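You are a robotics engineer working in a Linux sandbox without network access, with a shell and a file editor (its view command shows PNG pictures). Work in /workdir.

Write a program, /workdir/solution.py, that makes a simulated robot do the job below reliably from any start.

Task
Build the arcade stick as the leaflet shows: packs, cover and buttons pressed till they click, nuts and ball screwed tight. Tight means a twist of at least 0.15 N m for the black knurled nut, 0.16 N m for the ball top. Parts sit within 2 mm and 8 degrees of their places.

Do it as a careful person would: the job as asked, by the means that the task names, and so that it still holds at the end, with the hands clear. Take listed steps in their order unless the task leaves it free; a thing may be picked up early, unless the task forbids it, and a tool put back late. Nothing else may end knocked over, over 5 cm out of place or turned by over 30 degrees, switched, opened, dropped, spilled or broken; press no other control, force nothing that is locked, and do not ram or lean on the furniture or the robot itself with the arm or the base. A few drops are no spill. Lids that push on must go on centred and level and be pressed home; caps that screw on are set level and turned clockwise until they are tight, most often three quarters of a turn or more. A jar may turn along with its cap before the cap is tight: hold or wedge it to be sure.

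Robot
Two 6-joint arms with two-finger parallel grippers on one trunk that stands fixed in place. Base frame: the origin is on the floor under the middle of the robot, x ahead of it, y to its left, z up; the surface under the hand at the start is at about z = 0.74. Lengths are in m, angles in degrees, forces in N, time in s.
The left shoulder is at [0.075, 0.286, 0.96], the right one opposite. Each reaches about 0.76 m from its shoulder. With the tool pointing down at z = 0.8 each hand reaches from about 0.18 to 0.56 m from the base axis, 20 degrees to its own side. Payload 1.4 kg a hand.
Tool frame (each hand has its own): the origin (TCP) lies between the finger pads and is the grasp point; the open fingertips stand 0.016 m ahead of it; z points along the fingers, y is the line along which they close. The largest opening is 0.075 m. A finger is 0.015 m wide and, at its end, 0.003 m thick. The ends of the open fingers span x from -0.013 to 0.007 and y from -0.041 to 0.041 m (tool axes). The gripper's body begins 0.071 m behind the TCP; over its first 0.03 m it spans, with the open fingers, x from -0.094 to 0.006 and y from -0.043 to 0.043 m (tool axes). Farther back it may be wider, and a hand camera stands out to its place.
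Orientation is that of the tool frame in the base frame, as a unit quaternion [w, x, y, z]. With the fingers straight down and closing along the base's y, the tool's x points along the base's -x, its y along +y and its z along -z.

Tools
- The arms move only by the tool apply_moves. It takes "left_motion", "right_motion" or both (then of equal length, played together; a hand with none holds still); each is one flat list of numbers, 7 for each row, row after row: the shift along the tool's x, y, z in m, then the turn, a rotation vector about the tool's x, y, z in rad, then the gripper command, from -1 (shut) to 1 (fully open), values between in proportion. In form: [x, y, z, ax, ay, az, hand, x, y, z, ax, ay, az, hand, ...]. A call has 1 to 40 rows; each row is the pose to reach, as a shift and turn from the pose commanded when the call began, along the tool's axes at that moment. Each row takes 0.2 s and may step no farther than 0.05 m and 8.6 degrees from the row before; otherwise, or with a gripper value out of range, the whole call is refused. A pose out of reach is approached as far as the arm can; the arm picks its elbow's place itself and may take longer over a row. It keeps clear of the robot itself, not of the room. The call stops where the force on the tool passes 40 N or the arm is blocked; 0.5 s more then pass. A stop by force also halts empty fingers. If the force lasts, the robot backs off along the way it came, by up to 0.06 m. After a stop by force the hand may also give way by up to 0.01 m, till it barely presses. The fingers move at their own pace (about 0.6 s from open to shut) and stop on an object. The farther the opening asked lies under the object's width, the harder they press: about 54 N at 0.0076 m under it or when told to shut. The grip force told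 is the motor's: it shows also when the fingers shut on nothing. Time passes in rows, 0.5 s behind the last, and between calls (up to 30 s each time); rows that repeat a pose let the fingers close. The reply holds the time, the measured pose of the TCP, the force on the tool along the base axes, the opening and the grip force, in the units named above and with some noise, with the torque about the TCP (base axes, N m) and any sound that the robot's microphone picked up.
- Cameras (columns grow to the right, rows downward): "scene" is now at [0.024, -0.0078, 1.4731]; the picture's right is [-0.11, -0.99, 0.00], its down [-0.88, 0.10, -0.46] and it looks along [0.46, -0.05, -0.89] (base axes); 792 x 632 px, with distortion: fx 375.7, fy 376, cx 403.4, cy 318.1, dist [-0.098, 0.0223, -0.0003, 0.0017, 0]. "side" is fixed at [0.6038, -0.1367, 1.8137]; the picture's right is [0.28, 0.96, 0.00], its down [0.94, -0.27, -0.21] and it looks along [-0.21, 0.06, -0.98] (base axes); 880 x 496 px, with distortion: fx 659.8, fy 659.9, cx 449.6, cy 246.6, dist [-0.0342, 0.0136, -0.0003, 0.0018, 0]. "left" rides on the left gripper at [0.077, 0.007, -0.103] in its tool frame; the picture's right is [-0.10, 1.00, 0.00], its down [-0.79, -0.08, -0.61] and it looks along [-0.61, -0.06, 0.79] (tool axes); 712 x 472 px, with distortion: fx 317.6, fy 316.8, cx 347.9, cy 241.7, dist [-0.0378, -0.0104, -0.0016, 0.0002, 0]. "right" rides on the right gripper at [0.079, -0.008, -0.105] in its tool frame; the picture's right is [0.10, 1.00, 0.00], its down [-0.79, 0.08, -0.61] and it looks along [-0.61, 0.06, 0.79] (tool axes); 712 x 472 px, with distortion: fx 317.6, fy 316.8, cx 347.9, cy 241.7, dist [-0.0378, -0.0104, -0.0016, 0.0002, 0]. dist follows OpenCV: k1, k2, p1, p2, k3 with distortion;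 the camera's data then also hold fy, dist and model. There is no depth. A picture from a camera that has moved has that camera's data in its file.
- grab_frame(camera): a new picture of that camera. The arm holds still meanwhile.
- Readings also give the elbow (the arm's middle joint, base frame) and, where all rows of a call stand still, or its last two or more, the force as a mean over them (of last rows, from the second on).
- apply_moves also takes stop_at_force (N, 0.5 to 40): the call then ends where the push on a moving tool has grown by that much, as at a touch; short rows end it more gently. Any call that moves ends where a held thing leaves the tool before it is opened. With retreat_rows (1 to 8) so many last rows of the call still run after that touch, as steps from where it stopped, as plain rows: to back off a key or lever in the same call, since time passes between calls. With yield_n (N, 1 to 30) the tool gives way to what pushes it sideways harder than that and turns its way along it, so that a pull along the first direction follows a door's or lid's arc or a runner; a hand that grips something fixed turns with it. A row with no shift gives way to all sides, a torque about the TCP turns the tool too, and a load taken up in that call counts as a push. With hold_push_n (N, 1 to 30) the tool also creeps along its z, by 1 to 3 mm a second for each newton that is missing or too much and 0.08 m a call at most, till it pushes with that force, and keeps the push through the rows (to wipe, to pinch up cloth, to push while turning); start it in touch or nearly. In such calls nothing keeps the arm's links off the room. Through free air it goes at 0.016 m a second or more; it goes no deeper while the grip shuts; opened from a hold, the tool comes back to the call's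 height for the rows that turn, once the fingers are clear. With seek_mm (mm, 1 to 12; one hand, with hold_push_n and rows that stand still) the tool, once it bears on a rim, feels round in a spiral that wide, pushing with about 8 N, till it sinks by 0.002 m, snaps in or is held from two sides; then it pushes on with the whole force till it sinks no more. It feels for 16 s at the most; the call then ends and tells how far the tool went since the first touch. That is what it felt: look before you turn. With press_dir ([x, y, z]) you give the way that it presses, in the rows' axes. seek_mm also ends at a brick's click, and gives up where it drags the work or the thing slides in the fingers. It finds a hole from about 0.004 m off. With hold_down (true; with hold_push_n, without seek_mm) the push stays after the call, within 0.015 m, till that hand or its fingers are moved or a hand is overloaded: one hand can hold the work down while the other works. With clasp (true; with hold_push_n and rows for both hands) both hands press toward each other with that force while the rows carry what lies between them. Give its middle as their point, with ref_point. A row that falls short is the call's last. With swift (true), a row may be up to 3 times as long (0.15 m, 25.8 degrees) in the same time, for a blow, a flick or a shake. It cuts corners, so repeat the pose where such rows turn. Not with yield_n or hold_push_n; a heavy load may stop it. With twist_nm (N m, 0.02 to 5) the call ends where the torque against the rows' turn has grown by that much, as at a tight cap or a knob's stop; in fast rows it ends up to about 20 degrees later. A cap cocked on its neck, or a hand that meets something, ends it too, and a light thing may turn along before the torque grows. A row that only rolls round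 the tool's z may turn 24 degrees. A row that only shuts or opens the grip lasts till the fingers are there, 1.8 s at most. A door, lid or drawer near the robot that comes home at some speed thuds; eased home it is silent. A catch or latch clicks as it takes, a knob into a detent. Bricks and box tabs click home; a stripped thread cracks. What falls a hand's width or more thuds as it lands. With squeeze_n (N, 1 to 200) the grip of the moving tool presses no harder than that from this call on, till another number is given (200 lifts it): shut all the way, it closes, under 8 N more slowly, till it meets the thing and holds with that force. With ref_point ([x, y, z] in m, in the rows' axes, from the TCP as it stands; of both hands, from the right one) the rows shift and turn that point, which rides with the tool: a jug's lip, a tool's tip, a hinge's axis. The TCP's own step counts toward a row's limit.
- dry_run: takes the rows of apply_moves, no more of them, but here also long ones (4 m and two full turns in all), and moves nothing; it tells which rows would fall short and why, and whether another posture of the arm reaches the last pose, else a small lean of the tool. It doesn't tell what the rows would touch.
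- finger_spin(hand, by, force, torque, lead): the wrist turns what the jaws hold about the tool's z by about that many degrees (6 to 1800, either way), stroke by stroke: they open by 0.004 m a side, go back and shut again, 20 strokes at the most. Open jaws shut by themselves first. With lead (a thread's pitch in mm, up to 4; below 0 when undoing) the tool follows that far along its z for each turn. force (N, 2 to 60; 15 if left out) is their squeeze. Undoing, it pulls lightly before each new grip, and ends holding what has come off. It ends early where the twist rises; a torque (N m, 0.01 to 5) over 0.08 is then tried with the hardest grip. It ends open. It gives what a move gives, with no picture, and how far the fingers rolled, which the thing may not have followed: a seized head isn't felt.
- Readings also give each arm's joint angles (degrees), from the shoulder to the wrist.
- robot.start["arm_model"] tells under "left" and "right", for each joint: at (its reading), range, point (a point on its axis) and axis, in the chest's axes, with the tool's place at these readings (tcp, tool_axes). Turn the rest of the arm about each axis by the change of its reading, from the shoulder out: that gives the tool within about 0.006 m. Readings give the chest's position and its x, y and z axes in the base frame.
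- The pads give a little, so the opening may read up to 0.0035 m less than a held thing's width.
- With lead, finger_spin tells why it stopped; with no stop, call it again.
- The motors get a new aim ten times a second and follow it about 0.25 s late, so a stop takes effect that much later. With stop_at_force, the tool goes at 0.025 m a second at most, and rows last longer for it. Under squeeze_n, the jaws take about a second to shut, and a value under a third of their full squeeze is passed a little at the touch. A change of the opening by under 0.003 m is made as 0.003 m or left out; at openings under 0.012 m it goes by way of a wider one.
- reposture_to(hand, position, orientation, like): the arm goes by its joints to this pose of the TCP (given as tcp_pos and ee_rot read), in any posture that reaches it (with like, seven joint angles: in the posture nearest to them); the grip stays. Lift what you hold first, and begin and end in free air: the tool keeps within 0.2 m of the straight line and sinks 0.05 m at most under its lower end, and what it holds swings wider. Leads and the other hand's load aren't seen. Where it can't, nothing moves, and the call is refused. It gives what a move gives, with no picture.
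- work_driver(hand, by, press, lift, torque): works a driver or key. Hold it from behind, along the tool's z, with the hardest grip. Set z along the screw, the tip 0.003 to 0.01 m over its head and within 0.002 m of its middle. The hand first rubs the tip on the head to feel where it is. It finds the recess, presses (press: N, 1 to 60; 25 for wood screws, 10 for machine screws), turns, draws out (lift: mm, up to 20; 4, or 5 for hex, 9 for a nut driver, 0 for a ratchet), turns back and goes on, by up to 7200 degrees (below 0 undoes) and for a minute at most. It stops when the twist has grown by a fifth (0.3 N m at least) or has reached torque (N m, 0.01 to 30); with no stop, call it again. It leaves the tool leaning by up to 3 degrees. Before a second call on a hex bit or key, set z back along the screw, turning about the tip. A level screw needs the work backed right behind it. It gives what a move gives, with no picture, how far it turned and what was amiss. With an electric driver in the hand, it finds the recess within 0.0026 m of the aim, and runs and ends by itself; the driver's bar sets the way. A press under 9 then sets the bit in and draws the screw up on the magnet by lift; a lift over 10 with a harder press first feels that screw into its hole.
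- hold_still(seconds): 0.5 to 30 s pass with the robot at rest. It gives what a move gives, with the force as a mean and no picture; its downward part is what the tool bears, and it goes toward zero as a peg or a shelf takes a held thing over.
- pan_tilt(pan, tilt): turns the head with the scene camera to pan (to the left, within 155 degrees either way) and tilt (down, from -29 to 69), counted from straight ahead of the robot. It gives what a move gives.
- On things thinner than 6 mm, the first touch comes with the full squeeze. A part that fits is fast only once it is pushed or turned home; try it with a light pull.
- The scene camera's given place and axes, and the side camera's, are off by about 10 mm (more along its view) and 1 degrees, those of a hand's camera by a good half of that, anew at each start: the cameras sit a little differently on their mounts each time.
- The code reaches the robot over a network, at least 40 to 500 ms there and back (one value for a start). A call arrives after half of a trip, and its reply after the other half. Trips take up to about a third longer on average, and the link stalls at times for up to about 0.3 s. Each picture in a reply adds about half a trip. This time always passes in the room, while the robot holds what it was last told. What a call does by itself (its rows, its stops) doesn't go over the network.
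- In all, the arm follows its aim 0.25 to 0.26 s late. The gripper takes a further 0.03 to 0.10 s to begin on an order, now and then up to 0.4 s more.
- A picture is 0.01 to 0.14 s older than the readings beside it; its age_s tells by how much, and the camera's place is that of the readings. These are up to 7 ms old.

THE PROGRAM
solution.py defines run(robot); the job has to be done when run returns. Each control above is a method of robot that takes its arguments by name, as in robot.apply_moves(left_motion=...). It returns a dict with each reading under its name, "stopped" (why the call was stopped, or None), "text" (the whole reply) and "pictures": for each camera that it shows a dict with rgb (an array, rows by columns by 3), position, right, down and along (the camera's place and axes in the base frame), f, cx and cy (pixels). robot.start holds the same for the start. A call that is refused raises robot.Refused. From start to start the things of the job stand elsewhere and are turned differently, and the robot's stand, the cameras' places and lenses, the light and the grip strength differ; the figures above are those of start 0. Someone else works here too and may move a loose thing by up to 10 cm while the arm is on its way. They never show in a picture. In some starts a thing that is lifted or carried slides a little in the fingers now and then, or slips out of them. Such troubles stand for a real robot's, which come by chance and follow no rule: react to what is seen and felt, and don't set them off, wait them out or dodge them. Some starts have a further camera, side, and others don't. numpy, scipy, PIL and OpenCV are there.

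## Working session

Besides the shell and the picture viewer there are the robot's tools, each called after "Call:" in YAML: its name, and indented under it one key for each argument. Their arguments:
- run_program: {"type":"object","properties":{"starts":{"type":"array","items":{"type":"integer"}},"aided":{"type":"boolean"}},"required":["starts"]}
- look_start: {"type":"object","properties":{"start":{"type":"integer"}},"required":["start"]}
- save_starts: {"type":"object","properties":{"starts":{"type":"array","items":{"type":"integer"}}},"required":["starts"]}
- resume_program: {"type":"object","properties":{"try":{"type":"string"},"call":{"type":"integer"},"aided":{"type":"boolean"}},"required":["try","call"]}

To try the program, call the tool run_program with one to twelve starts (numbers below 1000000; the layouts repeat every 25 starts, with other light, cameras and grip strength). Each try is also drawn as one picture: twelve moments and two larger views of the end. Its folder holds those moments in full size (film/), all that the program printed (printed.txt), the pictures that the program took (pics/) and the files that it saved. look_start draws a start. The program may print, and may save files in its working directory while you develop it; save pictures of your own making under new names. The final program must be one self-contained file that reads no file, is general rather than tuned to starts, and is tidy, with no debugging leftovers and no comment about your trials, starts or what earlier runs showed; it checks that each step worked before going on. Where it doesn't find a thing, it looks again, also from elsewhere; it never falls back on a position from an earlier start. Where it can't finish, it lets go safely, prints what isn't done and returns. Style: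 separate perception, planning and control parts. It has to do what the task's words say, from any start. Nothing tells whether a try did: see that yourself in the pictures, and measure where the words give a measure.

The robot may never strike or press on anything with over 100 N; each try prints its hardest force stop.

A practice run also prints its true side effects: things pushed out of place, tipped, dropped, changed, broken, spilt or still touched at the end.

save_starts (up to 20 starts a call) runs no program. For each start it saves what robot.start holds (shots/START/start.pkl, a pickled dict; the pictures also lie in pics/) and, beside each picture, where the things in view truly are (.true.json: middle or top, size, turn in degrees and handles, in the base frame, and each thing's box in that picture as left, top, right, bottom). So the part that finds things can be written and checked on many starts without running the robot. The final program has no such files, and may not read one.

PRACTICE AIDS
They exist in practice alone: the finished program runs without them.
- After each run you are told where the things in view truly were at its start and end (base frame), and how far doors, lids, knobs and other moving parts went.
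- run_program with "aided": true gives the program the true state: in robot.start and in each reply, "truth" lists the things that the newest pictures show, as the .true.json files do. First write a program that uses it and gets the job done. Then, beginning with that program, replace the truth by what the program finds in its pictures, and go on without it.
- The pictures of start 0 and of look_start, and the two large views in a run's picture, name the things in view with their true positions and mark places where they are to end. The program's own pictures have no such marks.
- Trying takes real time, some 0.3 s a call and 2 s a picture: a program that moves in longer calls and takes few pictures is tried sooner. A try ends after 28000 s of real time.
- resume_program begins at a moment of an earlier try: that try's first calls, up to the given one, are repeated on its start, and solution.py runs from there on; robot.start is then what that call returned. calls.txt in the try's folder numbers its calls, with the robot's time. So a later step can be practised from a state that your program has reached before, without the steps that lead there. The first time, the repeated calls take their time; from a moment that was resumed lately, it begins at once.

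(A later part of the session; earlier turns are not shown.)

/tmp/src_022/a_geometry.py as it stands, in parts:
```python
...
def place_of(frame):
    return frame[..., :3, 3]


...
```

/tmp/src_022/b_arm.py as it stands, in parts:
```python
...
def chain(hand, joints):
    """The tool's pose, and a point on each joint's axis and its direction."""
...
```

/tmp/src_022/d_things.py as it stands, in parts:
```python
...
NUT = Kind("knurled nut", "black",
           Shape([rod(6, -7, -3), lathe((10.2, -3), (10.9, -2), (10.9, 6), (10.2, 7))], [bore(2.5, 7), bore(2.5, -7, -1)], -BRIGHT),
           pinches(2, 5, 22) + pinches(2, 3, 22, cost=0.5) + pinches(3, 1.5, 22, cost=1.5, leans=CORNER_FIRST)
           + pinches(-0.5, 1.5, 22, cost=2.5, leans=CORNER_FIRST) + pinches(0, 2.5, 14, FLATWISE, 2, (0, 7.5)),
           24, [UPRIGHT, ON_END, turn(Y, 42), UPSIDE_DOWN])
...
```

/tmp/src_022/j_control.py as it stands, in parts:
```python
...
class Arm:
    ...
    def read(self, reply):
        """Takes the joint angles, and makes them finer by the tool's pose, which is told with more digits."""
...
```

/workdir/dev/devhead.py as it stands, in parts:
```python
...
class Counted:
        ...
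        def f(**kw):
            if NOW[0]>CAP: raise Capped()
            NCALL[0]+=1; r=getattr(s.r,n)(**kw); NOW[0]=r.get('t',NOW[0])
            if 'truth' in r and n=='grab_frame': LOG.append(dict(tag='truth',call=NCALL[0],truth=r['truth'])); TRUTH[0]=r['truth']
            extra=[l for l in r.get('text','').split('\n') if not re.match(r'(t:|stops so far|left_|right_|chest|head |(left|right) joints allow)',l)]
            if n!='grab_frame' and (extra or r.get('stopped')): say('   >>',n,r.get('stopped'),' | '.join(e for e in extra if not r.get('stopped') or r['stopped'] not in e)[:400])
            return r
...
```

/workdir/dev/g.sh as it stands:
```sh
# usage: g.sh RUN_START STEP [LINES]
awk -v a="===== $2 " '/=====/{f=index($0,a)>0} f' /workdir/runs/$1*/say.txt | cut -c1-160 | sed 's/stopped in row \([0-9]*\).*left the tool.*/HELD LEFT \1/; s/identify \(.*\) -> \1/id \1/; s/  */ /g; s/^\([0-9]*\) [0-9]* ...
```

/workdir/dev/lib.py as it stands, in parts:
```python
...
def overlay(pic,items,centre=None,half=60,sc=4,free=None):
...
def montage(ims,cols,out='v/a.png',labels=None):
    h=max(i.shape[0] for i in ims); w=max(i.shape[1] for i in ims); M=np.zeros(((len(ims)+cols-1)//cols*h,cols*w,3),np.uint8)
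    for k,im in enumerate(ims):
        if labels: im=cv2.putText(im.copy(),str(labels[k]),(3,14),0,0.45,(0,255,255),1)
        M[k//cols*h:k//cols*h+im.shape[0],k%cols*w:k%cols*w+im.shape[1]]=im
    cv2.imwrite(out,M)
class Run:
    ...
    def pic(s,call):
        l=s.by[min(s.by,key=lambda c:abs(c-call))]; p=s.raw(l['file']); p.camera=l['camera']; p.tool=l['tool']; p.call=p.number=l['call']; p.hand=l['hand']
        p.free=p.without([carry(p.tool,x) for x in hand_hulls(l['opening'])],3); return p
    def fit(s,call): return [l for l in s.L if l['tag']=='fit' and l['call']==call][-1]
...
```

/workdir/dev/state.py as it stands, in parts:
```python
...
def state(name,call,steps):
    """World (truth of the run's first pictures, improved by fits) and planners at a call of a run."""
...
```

```bash
cd /workdir; bash dev/g.sh 023_start398 5 34; for f in 020_start373 021_start374 021_start385 022_start386 023_start399 023_start408; do echo "#### $f"; grep -A7 "rough True" runs/$f/say.txt | cut -c1-170; done
```

```text
198 ===== 5 knurled nut cpu 21
200 id knurled nut views 1 rivals 0 score 1.31 tilt 42 slant 24 [ 0.32 0.87 -0.14] [209.54 192.92 749.21]
202 id knurled nut views 2 rivals 0 score 1.14 tilt 42 slant 24 [-0.29 -0.42 0.31] [209.25 192.5 749.52]
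202 take knurled nut left cost 7.4 lean 20 width 0.022346295875577626 rough True
205 id knurled nut views 3 rivals 0 score 1.27 tilt 42 slant 12 [-0.85 -0.14 0.12] [208.4 192.36 749.64]
206 at grasp [ 0.34 0.66 -0.02 -0.15 -0.08 0.16]
207 >> apply_moves HELD LEFT 1
207 gripped 0.0129 0.2 0.022346295875577626
208 >> apply_moves None heard: thud, thud
208 MISHAP the knurled nut has left the fingers 
211 ===== 5 knurled nut cpu 27
219 case [394.71 99.31 805.98] support 0.75
225 identify knurled nut -> dust washer views 1 rivals 1 score 0.45 tilt 7 slant 27 [-6.92 19.03 -2.81] [490.81 88.4 756.09]
228 id knurled nut views 1 rivals 1 score 0.55 tilt 90 slant 46 [-7.6 1.54 0.03] [490.14 70.91 758.93]
231 identify knurled nut -> dust washer views 1 rivals 0 score 0.57 tilt 37 slant 34 [ 4.34 17.54 -0.66] [502.08 86.9 758.24]
237 id knurled nut views 1 rivals 0 score 0.68 tilt 73 slant 44 [ 8.75 -24.69 0.58] [585.95 -2.07 751.48]
240 identify knurled nut -> dust washer views 1 rivals 3 score 0.36 tilt 0 slant 36 [ -4.15 -21.55 -9.91] [573.06 1.07 740.99]
242 identify knurled nut -> dust washer views 1 rivals 0 score 0.47 tilt 0 slant 43 [-15.97 10.92 -9.82] [561.24 33.54 741.08]
246 identify knurled nut -> dust washer views 1 rivals 0 score 0.53 tilt 0 slant 37 [-21.47 13.08 -9.93] [ 530.83 -166.89 740.97]
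246 id red button views 1 rivals 0 score 1.83 tilt 18 slant 38 [1.32 1.56 4.67] [ 535.7 -174.47 759.17]
246 id orange button views 1 rivals 0 score 1.82 tilt 0 slant 32 [-4.05 4.19 8.16] [ 516.53 -239.24 762.66]
248 identify knurled nut -> dust washer views 1 rivals 0 score 0.43 tilt 0 slant 50 [-17.79 15.86 -9.92] [ 534.51 -164.11 740.98]
250 id knurled nut views 1 rivals 3 score 0.43 tilt 42 slant 22 [-4.89 8.72 -1.69] [ 547.41 -171.25 749.21]
256 id knurled nut views 1 rivals 2 score 0.39 tilt 89 slant 13 [-9.78 -6.72 1.67] [ 192.57 -410.29 750.89]
258 identify knurled nut -> dust washer views 1 rivals 0 score 0.41 tilt 0 slant 44 [-25.85 -14.55 -8.19] [ 176.51 -418.12 741.03]
260 id knurled nut views 1 rivals 0 score 0.46 tilt 90 slant 29 [-16.6 13.43 1.65] [ 185.76 -390.14 750.86]
264 identify knurled nut -> dust washer views 1 rivals 5 score 0.35 tilt 0 slant 20 [-23.19 3.11 -8.22] [ 179.03 -315.06 741. ]
264 id green button views 1 rivals 0 score 1.69 tilt 30 slant 27 [ 2.47 -1.83 4.66] [ 251.56 -285.2 759.16]
266 id knurled nut views 1 rivals 1 score 0.51 tilt 91 slant 33 [-14.02 -6.55 1.55] [ 188.19 -324.72 750.76]
267 >> apply_moves None right hand out of reach, approached as far as the arm can: row 9 (row 9: the arm would meet the robot's body; short by 0.008 m a
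267 MISHAP the right arm was stopped: out of reach 
269 ===== 5 knurled nut cpu 50
276 case [391.06 104.08 805.21] support 0.75
281 id dust washer views 1 rivals 0 score 1.04 tilt 0 slant 24 [1.53 3.09 0.33] [328.07 356.18 758.03]
#### 020_start373
11 428s take knurled nut left cost 7.1 lean 13 width 0.022301584482758464 rough True
14 432s identify knurled nut -> knurled nut views 3 rivals 0 score 1.21 tilt 42 slant 18 [-0.55 -1.01  0.3 ] [238.78 203.91 749.73]
15 438s at grasp [-1.68  0.61  1.38  0.01  0.3   0.11]
16 439s gripped 0.0087 52.2 0.022174344140452724
18 440s held knurled nut evidence 0.13 0.30 0.40 support 0.24 41 [-1.27 -0.06 -0.47 -0.02  0.19  0.01]
18 440s set down [450.01 392.07 778.43] cost 8.6 lean 13 tilt 42
25 461s identify knurled nut -> knurled nut views 1 rivals 0 score 0.92 tilt 90 slant 24 [ 0.7   0.21 -2.19] [450.13 390.79 758.96]
25 461s identify shaft sleeve -> shaft sleeve views 1 rivals 0 score 0.72 tilt 89 slant 48 [-0.46 -0.   -0.02] [475.76 502.88 746.83]
#### 021_start374
214 443s take knurled nut left cost 1.8 lean 8 width 0.016092069524270114 rough True
217 448s identify knurled nut -> knurled nut views 4 rivals 0 score 0.76 tilt 90 slant 30 [-0.37 -0.62 -0.23] [281.07 175.21 750.73]
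218 456s at grasp [ 0.78 -0.89 -0.08 -0.02 -0.04  0.04]
219 457s gripped 0.0134 59.0 0.01406257350355089
221 458s held knurled nut evidence 0.68 0.84 0.82 support 0.55 56 [ 0.39 -0.32 -0.05  0.06  0.06  0.16]
221 458s set down [474.39 351.92 774.82] cost 12.3 lean 1 tilt 90
228 480s identify knurled nut -> knurled nut views 1 rivals 0 score 0.80 tilt 90 slant 26 [ 0.46 -1.12  0.27] [474.43 352.15 759.02]
230 484s identify knurled nut -> knurled nut views 2 rivals 0 score 1.30 tilt 91 slant 34 [0.46 0.46 0.85] [474.89 352.61 759.87]
#### 021_start385
137 269s take knurled nut left cost 6.5 lean 13 width 0.022728110896548907 rough True
140 275s identify knurled nut -> knurled nut views 3 rivals 0 score 0.81 tilt 42 slant 19 [-1.03  0.12 -0.27] [194.59  23.09 749.61]
141 281s at grasp [ 1.7  -1.61  0.35 -0.49 -0.2  -0.06]
142 282s    >> apply_moves stopped in row 1 (left hand): the force on the tool passed its limit at 40 N (the readings are from after the stop); the commanded pose is now 
142 282s gripped 0.0 41.7 0.02275842999556142
143 284s MISHAP the fingers missed the knurled nut 
145 286s ===== 4 knurled nut cpu 29
151 297s identify knurled nut -> knurled nut views 1 rivals 1 score 0.78 tilt 16 slant 32 [5.43 5.68 0.85] [200.02  28.77 750.46]
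--
155 312s take knurled nut right cost 3.2 lean 15 width 0.022752528256908655 rough True
158 318s identify knurled nut -> knurled nut views 3 rivals 0 score 1.09 tilt 14 slant 14 [-0.29 -1.02 -0.57] [199.81  28.27 748.74]
159 325s at grasp [-0.24  1.85  4.14  0.32 -0.32  0.05]
161 329s at grasp [ 0.27  2.04  4.33  0.26 -0.25  0.17]
163 333s at grasp [-0.25  1.92  4.24  0.51 -0.27  0.22]
164 334s MISHAP something is in the way of the right hand 
166 336s ===== 4 knurled nut cpu 35
171 344s case [387.53 -59.98 789.13] support 0.76
--
179 369s take knurled nut left cost 4.2 lean 25 width 0.022826961440782945 rough True
182 377s identify knurled nut -> knurled nut views 3 rivals 0 score 1.22 tilt 14 slant 7 [ 0.11 -0.66 -0.15] [199.23  28.47 749.02]
183 384s at grasp [ 0.59 -0.22  0.79 -0.21 -0.02  0.16]
184 385s gripped 0.0 38.2 0.022837887912771943
185 387s MISHAP the fingers missed the knurled nut 
187 389s ===== 4 knurled nut cpu 47
191 395s identify knurled nut -> knurled nut views 1 rivals 0 score 1.19 tilt 4 slant 13 [-2.21 -9.54 -2.4 ] [197.01  18.93 746.62]
193 401s identify knurled nut -> knurled nut views 2 rivals 0 score 1.16 tilt 0 slant 39 [0.06 0.25 0.09] [197.07  19.18 746.71]
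193 401s take knurled nut left cost 8.8 lean 15 width 0.021824565732561113 rough True
196 408s identify knurled nut -> knurled nut views 3 rivals 0 score 0.70 tilt 0 slant 13 [-0.63  0.16 -0.05] [196.44  19.34 746.66]
196 408s MISHAP no hand can take the knurled nut 
198 414s ===== 4 knurled nut cpu 55
203 425s identify knurled nut -> knurled nut views 1 rivals 0 score 1.29 tilt 0 slant 24 [-0.5   0.02  0.05] [214.32 -87.1  755.1 ]
206 436s identify knurled nut -> knurled nut views 2 rivals 0 score 0.87 tilt 0 slant 38 [-0.01 -0.08  0.03] [214.32 -87.19 755.13]
206 436s take knurled nut left cost 0.3 lean 7 width 0.022 rough False
209 441s identify knurled nut -> knurled nut views 3 rivals 0 score 0.74 tilt 0 slant 21 [-0.37  0.16  0.01] [213.95 -87.03 755.14]
--
291 639s take knurled nut left cost 4.5 lean 15 width 0.021847105314824644 rough True
294 646s identify knurled nut -> knurled nut views 3 rivals 0 score 0.70 tilt 0 slant 13 [-0.9  -0.49 -0.06] [196.45  19.16 747.25]
294 646s take knurled nut left cost 7.6 lean 20 width 0.021783093325426328 rough True
297 653s identify knurled nut -> knurled nut views 4 rivals 0 score 1.11 tilt 0 slant 10 [ 0.9  -0.32 -0.06] [197.36  18.84 747.19]
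297 653s take knurled nut left cost 6.9 lean 15 width 0.021738563132067512 rough True
300 661s identify knurled nut -> knurled nut views 4 rivals 0 score 0.71 tilt 0 slant 12 [-0.85  0.25 -0.56] [196.51  19.09 746.63]
300 661s MISHAP no hand can take the knurled nut 
302 667s ===== 5 knurled nut cpu 75
307 677s identify knurled nut -> knurled nut views 1 rivals 0 score 0.83 tilt 0 slant 33 [0.68 1.14 0.51] [197.18  20.23 747.14]
310 686s identify knurled nut -> knurled nut views 2 rivals 0 score 1.13 tilt 0 slant 40 [ 0.39 -0.34  0.39] [197.57  19.88 747.53]
310 686s take knurled nut left cost 4.3 lean 15 width 0.02176051677985319 rough True
311 691s    >> apply_moves None left hand out of reach, approached as far as the arm can: row 8 (row 8: the arm would meet the robot's body; short by 0.004 m and 0.0 degr
311 691s MISHAP the left arm was stopped: out of reach 
313 694s ===== 5 knurled nut cpu 79
320 708s case [382.41 -52.46 786.57] support 0.76
322 714s identify knurled nut -> knurled nut views 1 rivals 0 score 0.72 tilt 0 slant 32 [ 0.43 -0.86  0.07] [197.47  18.56 747.07]
325 724s identify knurled nut -> knurled nut views 1 rivals 0 score 0.99 tilt 0 slant 23 [-0.02 -0.01 -0.07] [197.02  19.42 746.93]
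327 727s identify knurled nut -> knurled nut views 2 rivals 0 score 0.95 tilt 0 slant 47 [0.31 0.5  0.11] [197.33  19.92 747.04]
328 734s take knurled nut left cost 4.8 lean 15 width 0.02181339998110962 rough True
331 739s identify knurled nut -> knurled nut views 3 rivals 0 score 0.67 tilt 0 slant 13 [-0.33 -0.46 -0.13] [197.01  19.45 746.91]
332 746s at grasp [-0.34 -0.63 -0.31 -0.12 -0.07 -0.09]
333 747s gripped 0.0207 53.7 0.021759082800095225
335 748s held knurled nut evidence 1.06 1.20 0.90 support 0.67 60 [ 0.5   0.02 -0.58 -0.02  1.82 -0.01]
335 748s set down [232.61   0.23 775.36] cost 6.1 lean 13 tilt 0
342 760s identify knurled nut -> knurled nut views 1 rivals 0 score 1.32 tilt 0 slant 23 [ 0.69 -0.45 -0.41] [231.79   5.41 754.9 ]
342 760s take knurled nut left cost 0.0 lean 0 width 0.022 rough False
#### 022_start386
342 728s take ball top left cost 2.1 lean 34 width 0.034937151411450915 rough True
345 734s identify ball top -> ball top views 3 rivals 0 score 1.52 tilt 2 slant 52 [-0.24 -0.5  -0.05] [690.42 334.84 756.84]
345 734s bore False 0.04 shown 996 turned 0 tilt 0 [ 4.95  0.52 -3.21]
346 739s at grasp [ 0.97  0.82  1.79  0.08 -0.26  0.18]
348 743s at grasp [ 0.06  0.03  0.73  0.05 -0.14 -0.16]
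349 745s gripped 0.0334 13.1 0.034937151411450915
351 746s held ball top evidence 0.08 0.63 0.64 support 0.65 41 [ 0.71 -0.14  2.34  0.    0.   -0.01]
351 746s set down [316.01   7.71 779.41] cost 7.2 lean 34 tilt 0
#### 023_start399
199 416s take knurled nut left cost 0.1 lean 5 width 0.014153546415564544 rough True
202 423s identify knurled nut -> knurled nut views 4 rivals 0 score 0.78 tilt 90 slant 24 [-0.19  0.15  0.11] [260.04 173.78 751.08]
203 429s at grasp [-0.1  -0.05 -0.81  0.06 -0.    0.14]
204 430s gripped 0.0137 17.0 0.014153546415564544
206 432s held knurled nut evidence 0.78 1.03 0.97 support 0.62 54 [ 0.65 -0.2   0.34 -0.04 -0.07 -0.01]
206 432s set down [460.29 343.51 774.87] cost 12.2 lean 3 tilt 90
213 456s identify knurled nut -> knurled nut views 1 rivals 0 score 0.96 tilt 91 slant 24 [ 0.91  0.   -0.01] [461.68 342.74 759.03]
215 460s identify knurled nut -> knurled nut views 2 rivals 0 score 1.21 tilt 90 slant 33 [-0.44 -0.77 -0.04] [461.23 341.97 758.99]
#### 023_start408
572 1116s take dust washer right cost 7.7 lean 35 width 0.03799190778559414 rough True
575 1122s identify dust washer -> dust washer views 2 rivals 0 score 0.90 tilt 1 slant 53 [0.29 0.12 0.35] [571.52  54.27 799.54]
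576 1126s at grasp [-1.59  1.46  9.72  0.11 -0.01  0.07]
576 1126s MISHAP something is in the way of the right hand 
578 1129s ===== 7 dust washer cpu 66
583 1141s identify dust washer -> dust washer views 1 rivals 0 score 1.28 tilt 0 slant 12 [-0.2  -0.08 -0.31] [571.32  54.19 799.23]
583 1141s take dust washer left cost 8.8 lean 50 width 0.037873801182228495 rough True
586 1145s identify dust washer -> dust washer views 2 rivals 0 score 1.30 tilt 1 slant 65 [ 0.02  0.23 -0.05] [571.34  54.42 799.18]
587 1150s at grasp [ 8.7  -2.28 13.   -1.04 -2.45 -0.14]
587 1150s MISHAP something is in the way of the left hand 
589 1152s ===== 7 dust washer cpu 67
595 1170s identify dust washer -> dust washer views 1 rivals 0 score 1.25 tilt 0 slant 12 [ 0.04 -0.21  0.05] [571.38  54.2  799.23]
595 1170s take dust washer left cost 9.5 lean 30 width 0.03786455489931562 rough True
598 1174s identify dust washer -> dust washer views 2 rivals 0 score 1.04 tilt 1 slant 52 [0.14 0.19 0.05] [571.52  54.39 799.28]
599 1179s at grasp [ 3.57  0.95  5.68 -0.15 -0.67  0.43]
601 1182s at grasp [ 2.06  2.7   4.94  0.2  -0.67  0.21]
603 1186s at grasp [ 0.36  2.22  1.83  0.41 -0.17  0.17]
605 1190s gripped 0.0 44.1 0.03786455489931562
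606 1192s MISHAP the fingers missed the dust washer 
606 1192s GAVE UP carry_out
```

```bash
cd /workdir; cat > /tmp/a1.py <<'E'
exec(open('dev/state.py').read())
r=Run('023_start398'); ims=[]
for c in (200,202,205):
    p=r.pic(c); f=r.fit(c); ims.append(overlay(p,[(NUT.shape,f['frame'])],half=70,sc=3))
    print(c,f['frame'].round(3))
r2=Run('021_start385')
for c in (135,137,140):
    p=r2.pic(c); f=[l for l in r2.L if l['tag']=='fit' and l['call']<=p.call and l['kind']=='knurled nut'][-1]; ims.append(overlay(p,[(NUT.shape,f['frame'])],half=70,sc=3))
    print(c,f['frame'].round(3))
montage(ims,3)
for R in (r,r2):
    W=[l for l in R.L if l['tag']=='case'][0]['case']; print(place_of(W))
for l in r.L:
    if l['tag']=='play' and 206<=l['call']<=208: print(l['call'],l['text'][:900]); print(chain('left',l['joints'])[0].round(3))
E
python3 /tmp/a1.py; cat src/b_arm.py
```

```text
200 [[ 0.74 -0.04 -0.67  0.21]
 [ 0.05  1.   -0.01  0.19]
 [ 0.67 -0.02  0.74  0.75]
 [ 0.    0.    0.    1.  ]]
202 [[ 0.74 -0.02 -0.67  0.21]
 [ 0.03  1.    0.    0.19]
 [ 0.67 -0.02  0.74  0.75]
 [ 0.    0.    0.    1.  ]]
205 [[ 0.74 -0.02 -0.67  0.21]
 [ 0.03  1.    0.    0.19]
 [ 0.67 -0.02  0.74  0.75]
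 [ 0.    0.    0.    1.  ]]
135 [[-0.71 -0.34 -0.62  0.2 ]
 [ 0.24 -0.94  0.25  0.02]
 [-0.67  0.03  0.74  0.75]
 [ 0.    0.    0.    1.  ]]
137 [[-0.73 -0.24 -0.64  0.2 ]
 [ 0.13 -0.97  0.21  0.02]
 [-0.67  0.07  0.74  0.75]
 [ 0.    0.    0.    1.  ]]
140 [[-0.73 -0.24 -0.63  0.2 ]
 [ 0.13 -0.97  0.22  0.02]
 [-0.67  0.08  0.74  0.75]
 [ 0.    0.    0.    1.  ]]
[0.39 0.1  0.8 ]
[ 0.38 -0.06  0.8 ]
206 t: 455.1
left_tcp_pos: [0.2167, 0.2051, 0.7661]
left_ee_rot: [-0.148, -0.499, 0.848, -0.1]
left_wrist_force: [0.3, -0.1, 0.1]
left_ft_torque: [0.03, -0.02, 0.05]
left_gripper_width: 0.0303
left_grasp_force: 0.0
left_joint angles: [1.8, 19.4, 0.0, 149.7, 19.4, 71.3, 61.3]
left_elbow: [0.1678, 0.297, 1.2089]
right_tcp_pos: [0.2655, -0.4869, 0.9908]
right_ee_rot: [-0.003, 0.212, 0.977, -0.002]
right_wrist_force: [0.9, 0.1, 0.2]
right_ft_torque: [-0.02, 0.01, 0.0]
right_gripper_width: 0.0751
right_grasp_force: 0.1
right_joint angles: [-39.7, 10.7, 0.0, 90.5, 79.0, 90.3, -15.3]
right_elbow: [0.1131, -0.344, 1.2189]
left joints allow a turn about the tool's z of: [160.0, -40.0]
chest position: [0.0001, 0.0002, 0.9598]
chest axes: [[1.0, 0.0, 0.0], [0.0, 1.0, 0.0], [0.0, 0.0, 1.0]]
head pan, tilt: [-0.1, 58.1]
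stops so far: 1
[[-0.46 -0.88 -0.15  0.22]
 [-0.82  0.48 -0.32  0.2 ]
 [ 0.35 -0.02 -0.94  0.77]
 [ 0.    0.    0.    1.  ]]
207 t: 456.9
left_tcp_pos: [0.2177, 0.2054, 0.7663]
left_ee_rot: [-0.147, -0.5, 0.848, -0.1]
left_wrist_force: [-1.6, -0.4, 0.8]
left_mean force: [-1.13, -0.11, 0.64]
left_ft_torque: [-0.01, -0.05, 0.06]
left_gripper_width: 0.0129
left_grasp_force: 0.2
left_joint angles: [1.7, 19.5, 0.0, 149.5, 19.5, 71.2, 61.3]
left_elbow: [0.1678, 0.297, 1.2089]
right_tcp_pos: [0.2655, -0.4869, 0.9908]
right_ee_rot: [-0.003, 0.212, 0.977, -0.002]
right_wrist_force: [0.2, -0.3, 0.3]
right_mean force: [-0.01, 0.08, -0.15]
right_ft_torque: [0.03, 0.0, 0.02]
right_gripper_width: 0.0751
right_grasp_force: 0.0
right_joint angles: [-39.7, 10.7, 0.0, 90.5, 79.0, 90.3, -15.3]
right_elbow: [0.1131, -0.344, 1.2189]
left joints allow a turn about the tool's z of: [90.0, -40.0]
chest position: [0.0001, 0.0002, 0.9598]
chest axes: [[1.0, 0.0, 0.0], [0.0, 1.0, 0.0], [0.0, 0.0, 1.0]]
head pan, tilt: [-0.1, 58.1]
stops so 
[[-0.46 -0.88 -0.15  0.22]
 [-0.82  0.48 -0.32  0.2 ]
 [ 0.35 -0.02 -0.94  0.77]
 [ 0.    0.    0.    1.  ]]
208 t: 458.3
left_tcp_pos: [0.2196, 0.2051, 0.8018]
left_ee_rot: [-0.144, -0.499, 0.848, -0.102]
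left_wrist_force: [-1.2, 0.1, -1.2]
left_ft_torque: [-0.03, -0.04, 0.0]
left_gripper_width: 0.0
left_grasp_force: 29.7
left_joint angles: [1.7, 10.0, 0.0, 147.7, 30.4, 71.2, 61.2]
left_elbow: [0.1259, 0.2979, 1.22]
right_tcp_pos: [0.2655, -0.4869, 0.9908]
right_ee_rot: [-0.003, 0.212, 0.977, -0.002]
right_wrist_force: [-0.1, -0.9, -0.2]
right_ft_torque: [0.01, -0.02, -0.01]
right_gripper_width: 0.0751
right_grasp_force: 0.1
right_joint angles: [-39.7, 10.7, 0.0, 90.5, 79.1, 90.3, -15.3]
right_elbow: [0.1131, -0.344, 1.2189]
left joints allow a turn about the tool's z of: [200.0, -50.0]
chest position: [0.0001, 0.0002, 0.9598]
chest axes: [[1.0, 0.0, 0.0], [0.0, 1.0, 0.0], [0.0, 0.0, 1.0]]
head pan, tilt: [-0.1, 58.1]
heard: thud, thud
stops so far: 1
[[-0.46 -0.88 -0.14  0.22]
 [-0.82  0.48 -0.32  0.2 ]
 [ 0.35 -0.03 -0.94  0.8 ]
 [ 0.    0.    0.    1.  ]]
# ======================================================================================================================
# Model of the arms
# ======================================================================================================================

SIDES = {"left": 1.0, "right": -1.0}
JOINT_LIMITS = np.array([[-148, 173], [-88, 118], [2, 175], [-88, 88], [2, 178], [-118, 118]], float)
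UPPER_ARM, FOREARM, FOREARM_BEND, WRIST, HAND, FINGER_BEND = 0.264, 0.245, 0.06, 0.074, 0.1663, 0.044
SHOULDER_ARM = 0.02
FULL_OPENING = 0.075
POINTING_DOWN = turn(Y, 180)
LINK_MASSES = np.array([1.2, 1.0, 0.45, 0.35, 0.7])


def shoulder_of(hand):
    return np.array([0.06, 0.3 * SIDES[hand], 0.96])


def tool_pose(place, yaw, pitch=0.0):
    """The fingers point down, leaning away from the hand's camera by `pitch`."""
    return pose(place=place) @ turn(Z, yaw) @ turn(Y, -np.asarray(pitch, float)) @ POINTING_DOWN


def chain(hand, joints):
    """The tool's pose, and a point on each joint's axis and its direction."""
    side, q = SIDES[hand], np.moveaxis(np.asarray(joints, float), -1, 0)
    links = [(shoulder_of(hand), -side * Z, q[0]), (SHOULDER_ARM * X, Y, q[1]), (UPPER_ARM * Z, Y, q[2] - 90),
             (FOREARM * X + FOREARM_BEND * Z, Y, q[3]), (WRIST * X, side * Z, q[4] - 90), (HAND / 2 * X, -side * X, q[5])]
    frame, points, axes = np.eye(4), [], []
    for offset, axis, angle in links:
        frame = frame @ pose(place=offset) @ turn(axis, angle)
        points.append(place_of(frame))
        axes.append(frame[..., :3, :3] @ axis)
    tool = frame @ shift(HAND / 2) @ turn(Y, 90) @ shift(FINGER_BEND)
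    return tool, np.stack(points, -2), np.stack(axes, -2)


def solve_joints(hand, tool):
    """The joint angles that give a pose of the tool; NaN where it is too far away."""
    side, along, across = SIDES[hand], axis_of(tool), axis_of(tool, 0)
    wrist = place_of(tool) - HAND * along - FINGER_BEND * across - shoulder_of(hand)
    heading = np.arctan2(wrist[..., 1], wrist[..., 0])
    outward = np.stack([np.cos(heading), np.sin(heading), 0 * heading], -1)
    sideways = np.cross(Z, outward)
    yaw = np.arcsin(np.clip(dot(along, sideways), -1, 1))
    pitch = np.arctan2(-along[..., 2], dot(along, outward))
    pitch = np.where(pitch < -np.pi / 2, pitch + 2 * np.pi, pitch)
    out, up = dot(wrist, outward) - SHOULDER_ARM - WRIST * np.cos(pitch), wrist[..., 2] + WRIST * np.sin(pitch)
    forearm = np.hypot(FOREARM, FOREARM_BEND)
    cosine = (out ** 2 + up ** 2 - UPPER_ARM ** 2 - forearm ** 2) / (2 * UPPER_ARM * forearm)
    bend = np.arccos(np.where(abs(cosine) <= 1, cosine, np.nan))
    shoulder = np.arctan2(out, up) - np.arctan2(forearm * np.sin(bend), UPPER_ARM + forearm * np.cos(bend))
    elbow = bend + np.arctan2(FOREARM_BEND, FOREARM)
    unrolled = -np.sin(pitch)[..., None] * outward - np.cos(pitch)[..., None] * Z
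    roll = np.arctan2(dot(np.cross(unrolled, across), along), dot(unrolled, across))
    return np.stack([-side * heading, shoulder, elbow, pitch - shoulder - elbow + np.pi / 2,
                     np.pi / 2 + side * yaw, -side * roll], -1) / DEG


def jacobian(hand, joints):
    """Shift and turn of the tool (rows) for a radian of each joint (columns)."""
    tool, points, axes = chain(hand, joints)
    return np.swapaxes(np.concatenate([np.cross(axes, place_of(tool)[..., None, :] - points), axes], -1), -1, -2)


def gravity_torques(hand, joints):
    tool, points, axes = chain(hand, joints)
    gripper = place_of(tool @ shift(-0.03, 0, -0.095))
    centres = np.stack([points[..., 1:3, :].mean(-2), points[..., 2:4, :].mean(-2), points[..., 4, :],
                        points[..., 5, :], gripper], -2)
    moments = np.cross(centres[..., None, :, :] - points[..., None, :], -9.81 * LINK_MASSES[:, None] * Z)
    borne = np.arange(1, 6) >= np.arange(6)[:, None]
    return (dot(moments, axes[..., None, :]) * borne).sum(-1)
```

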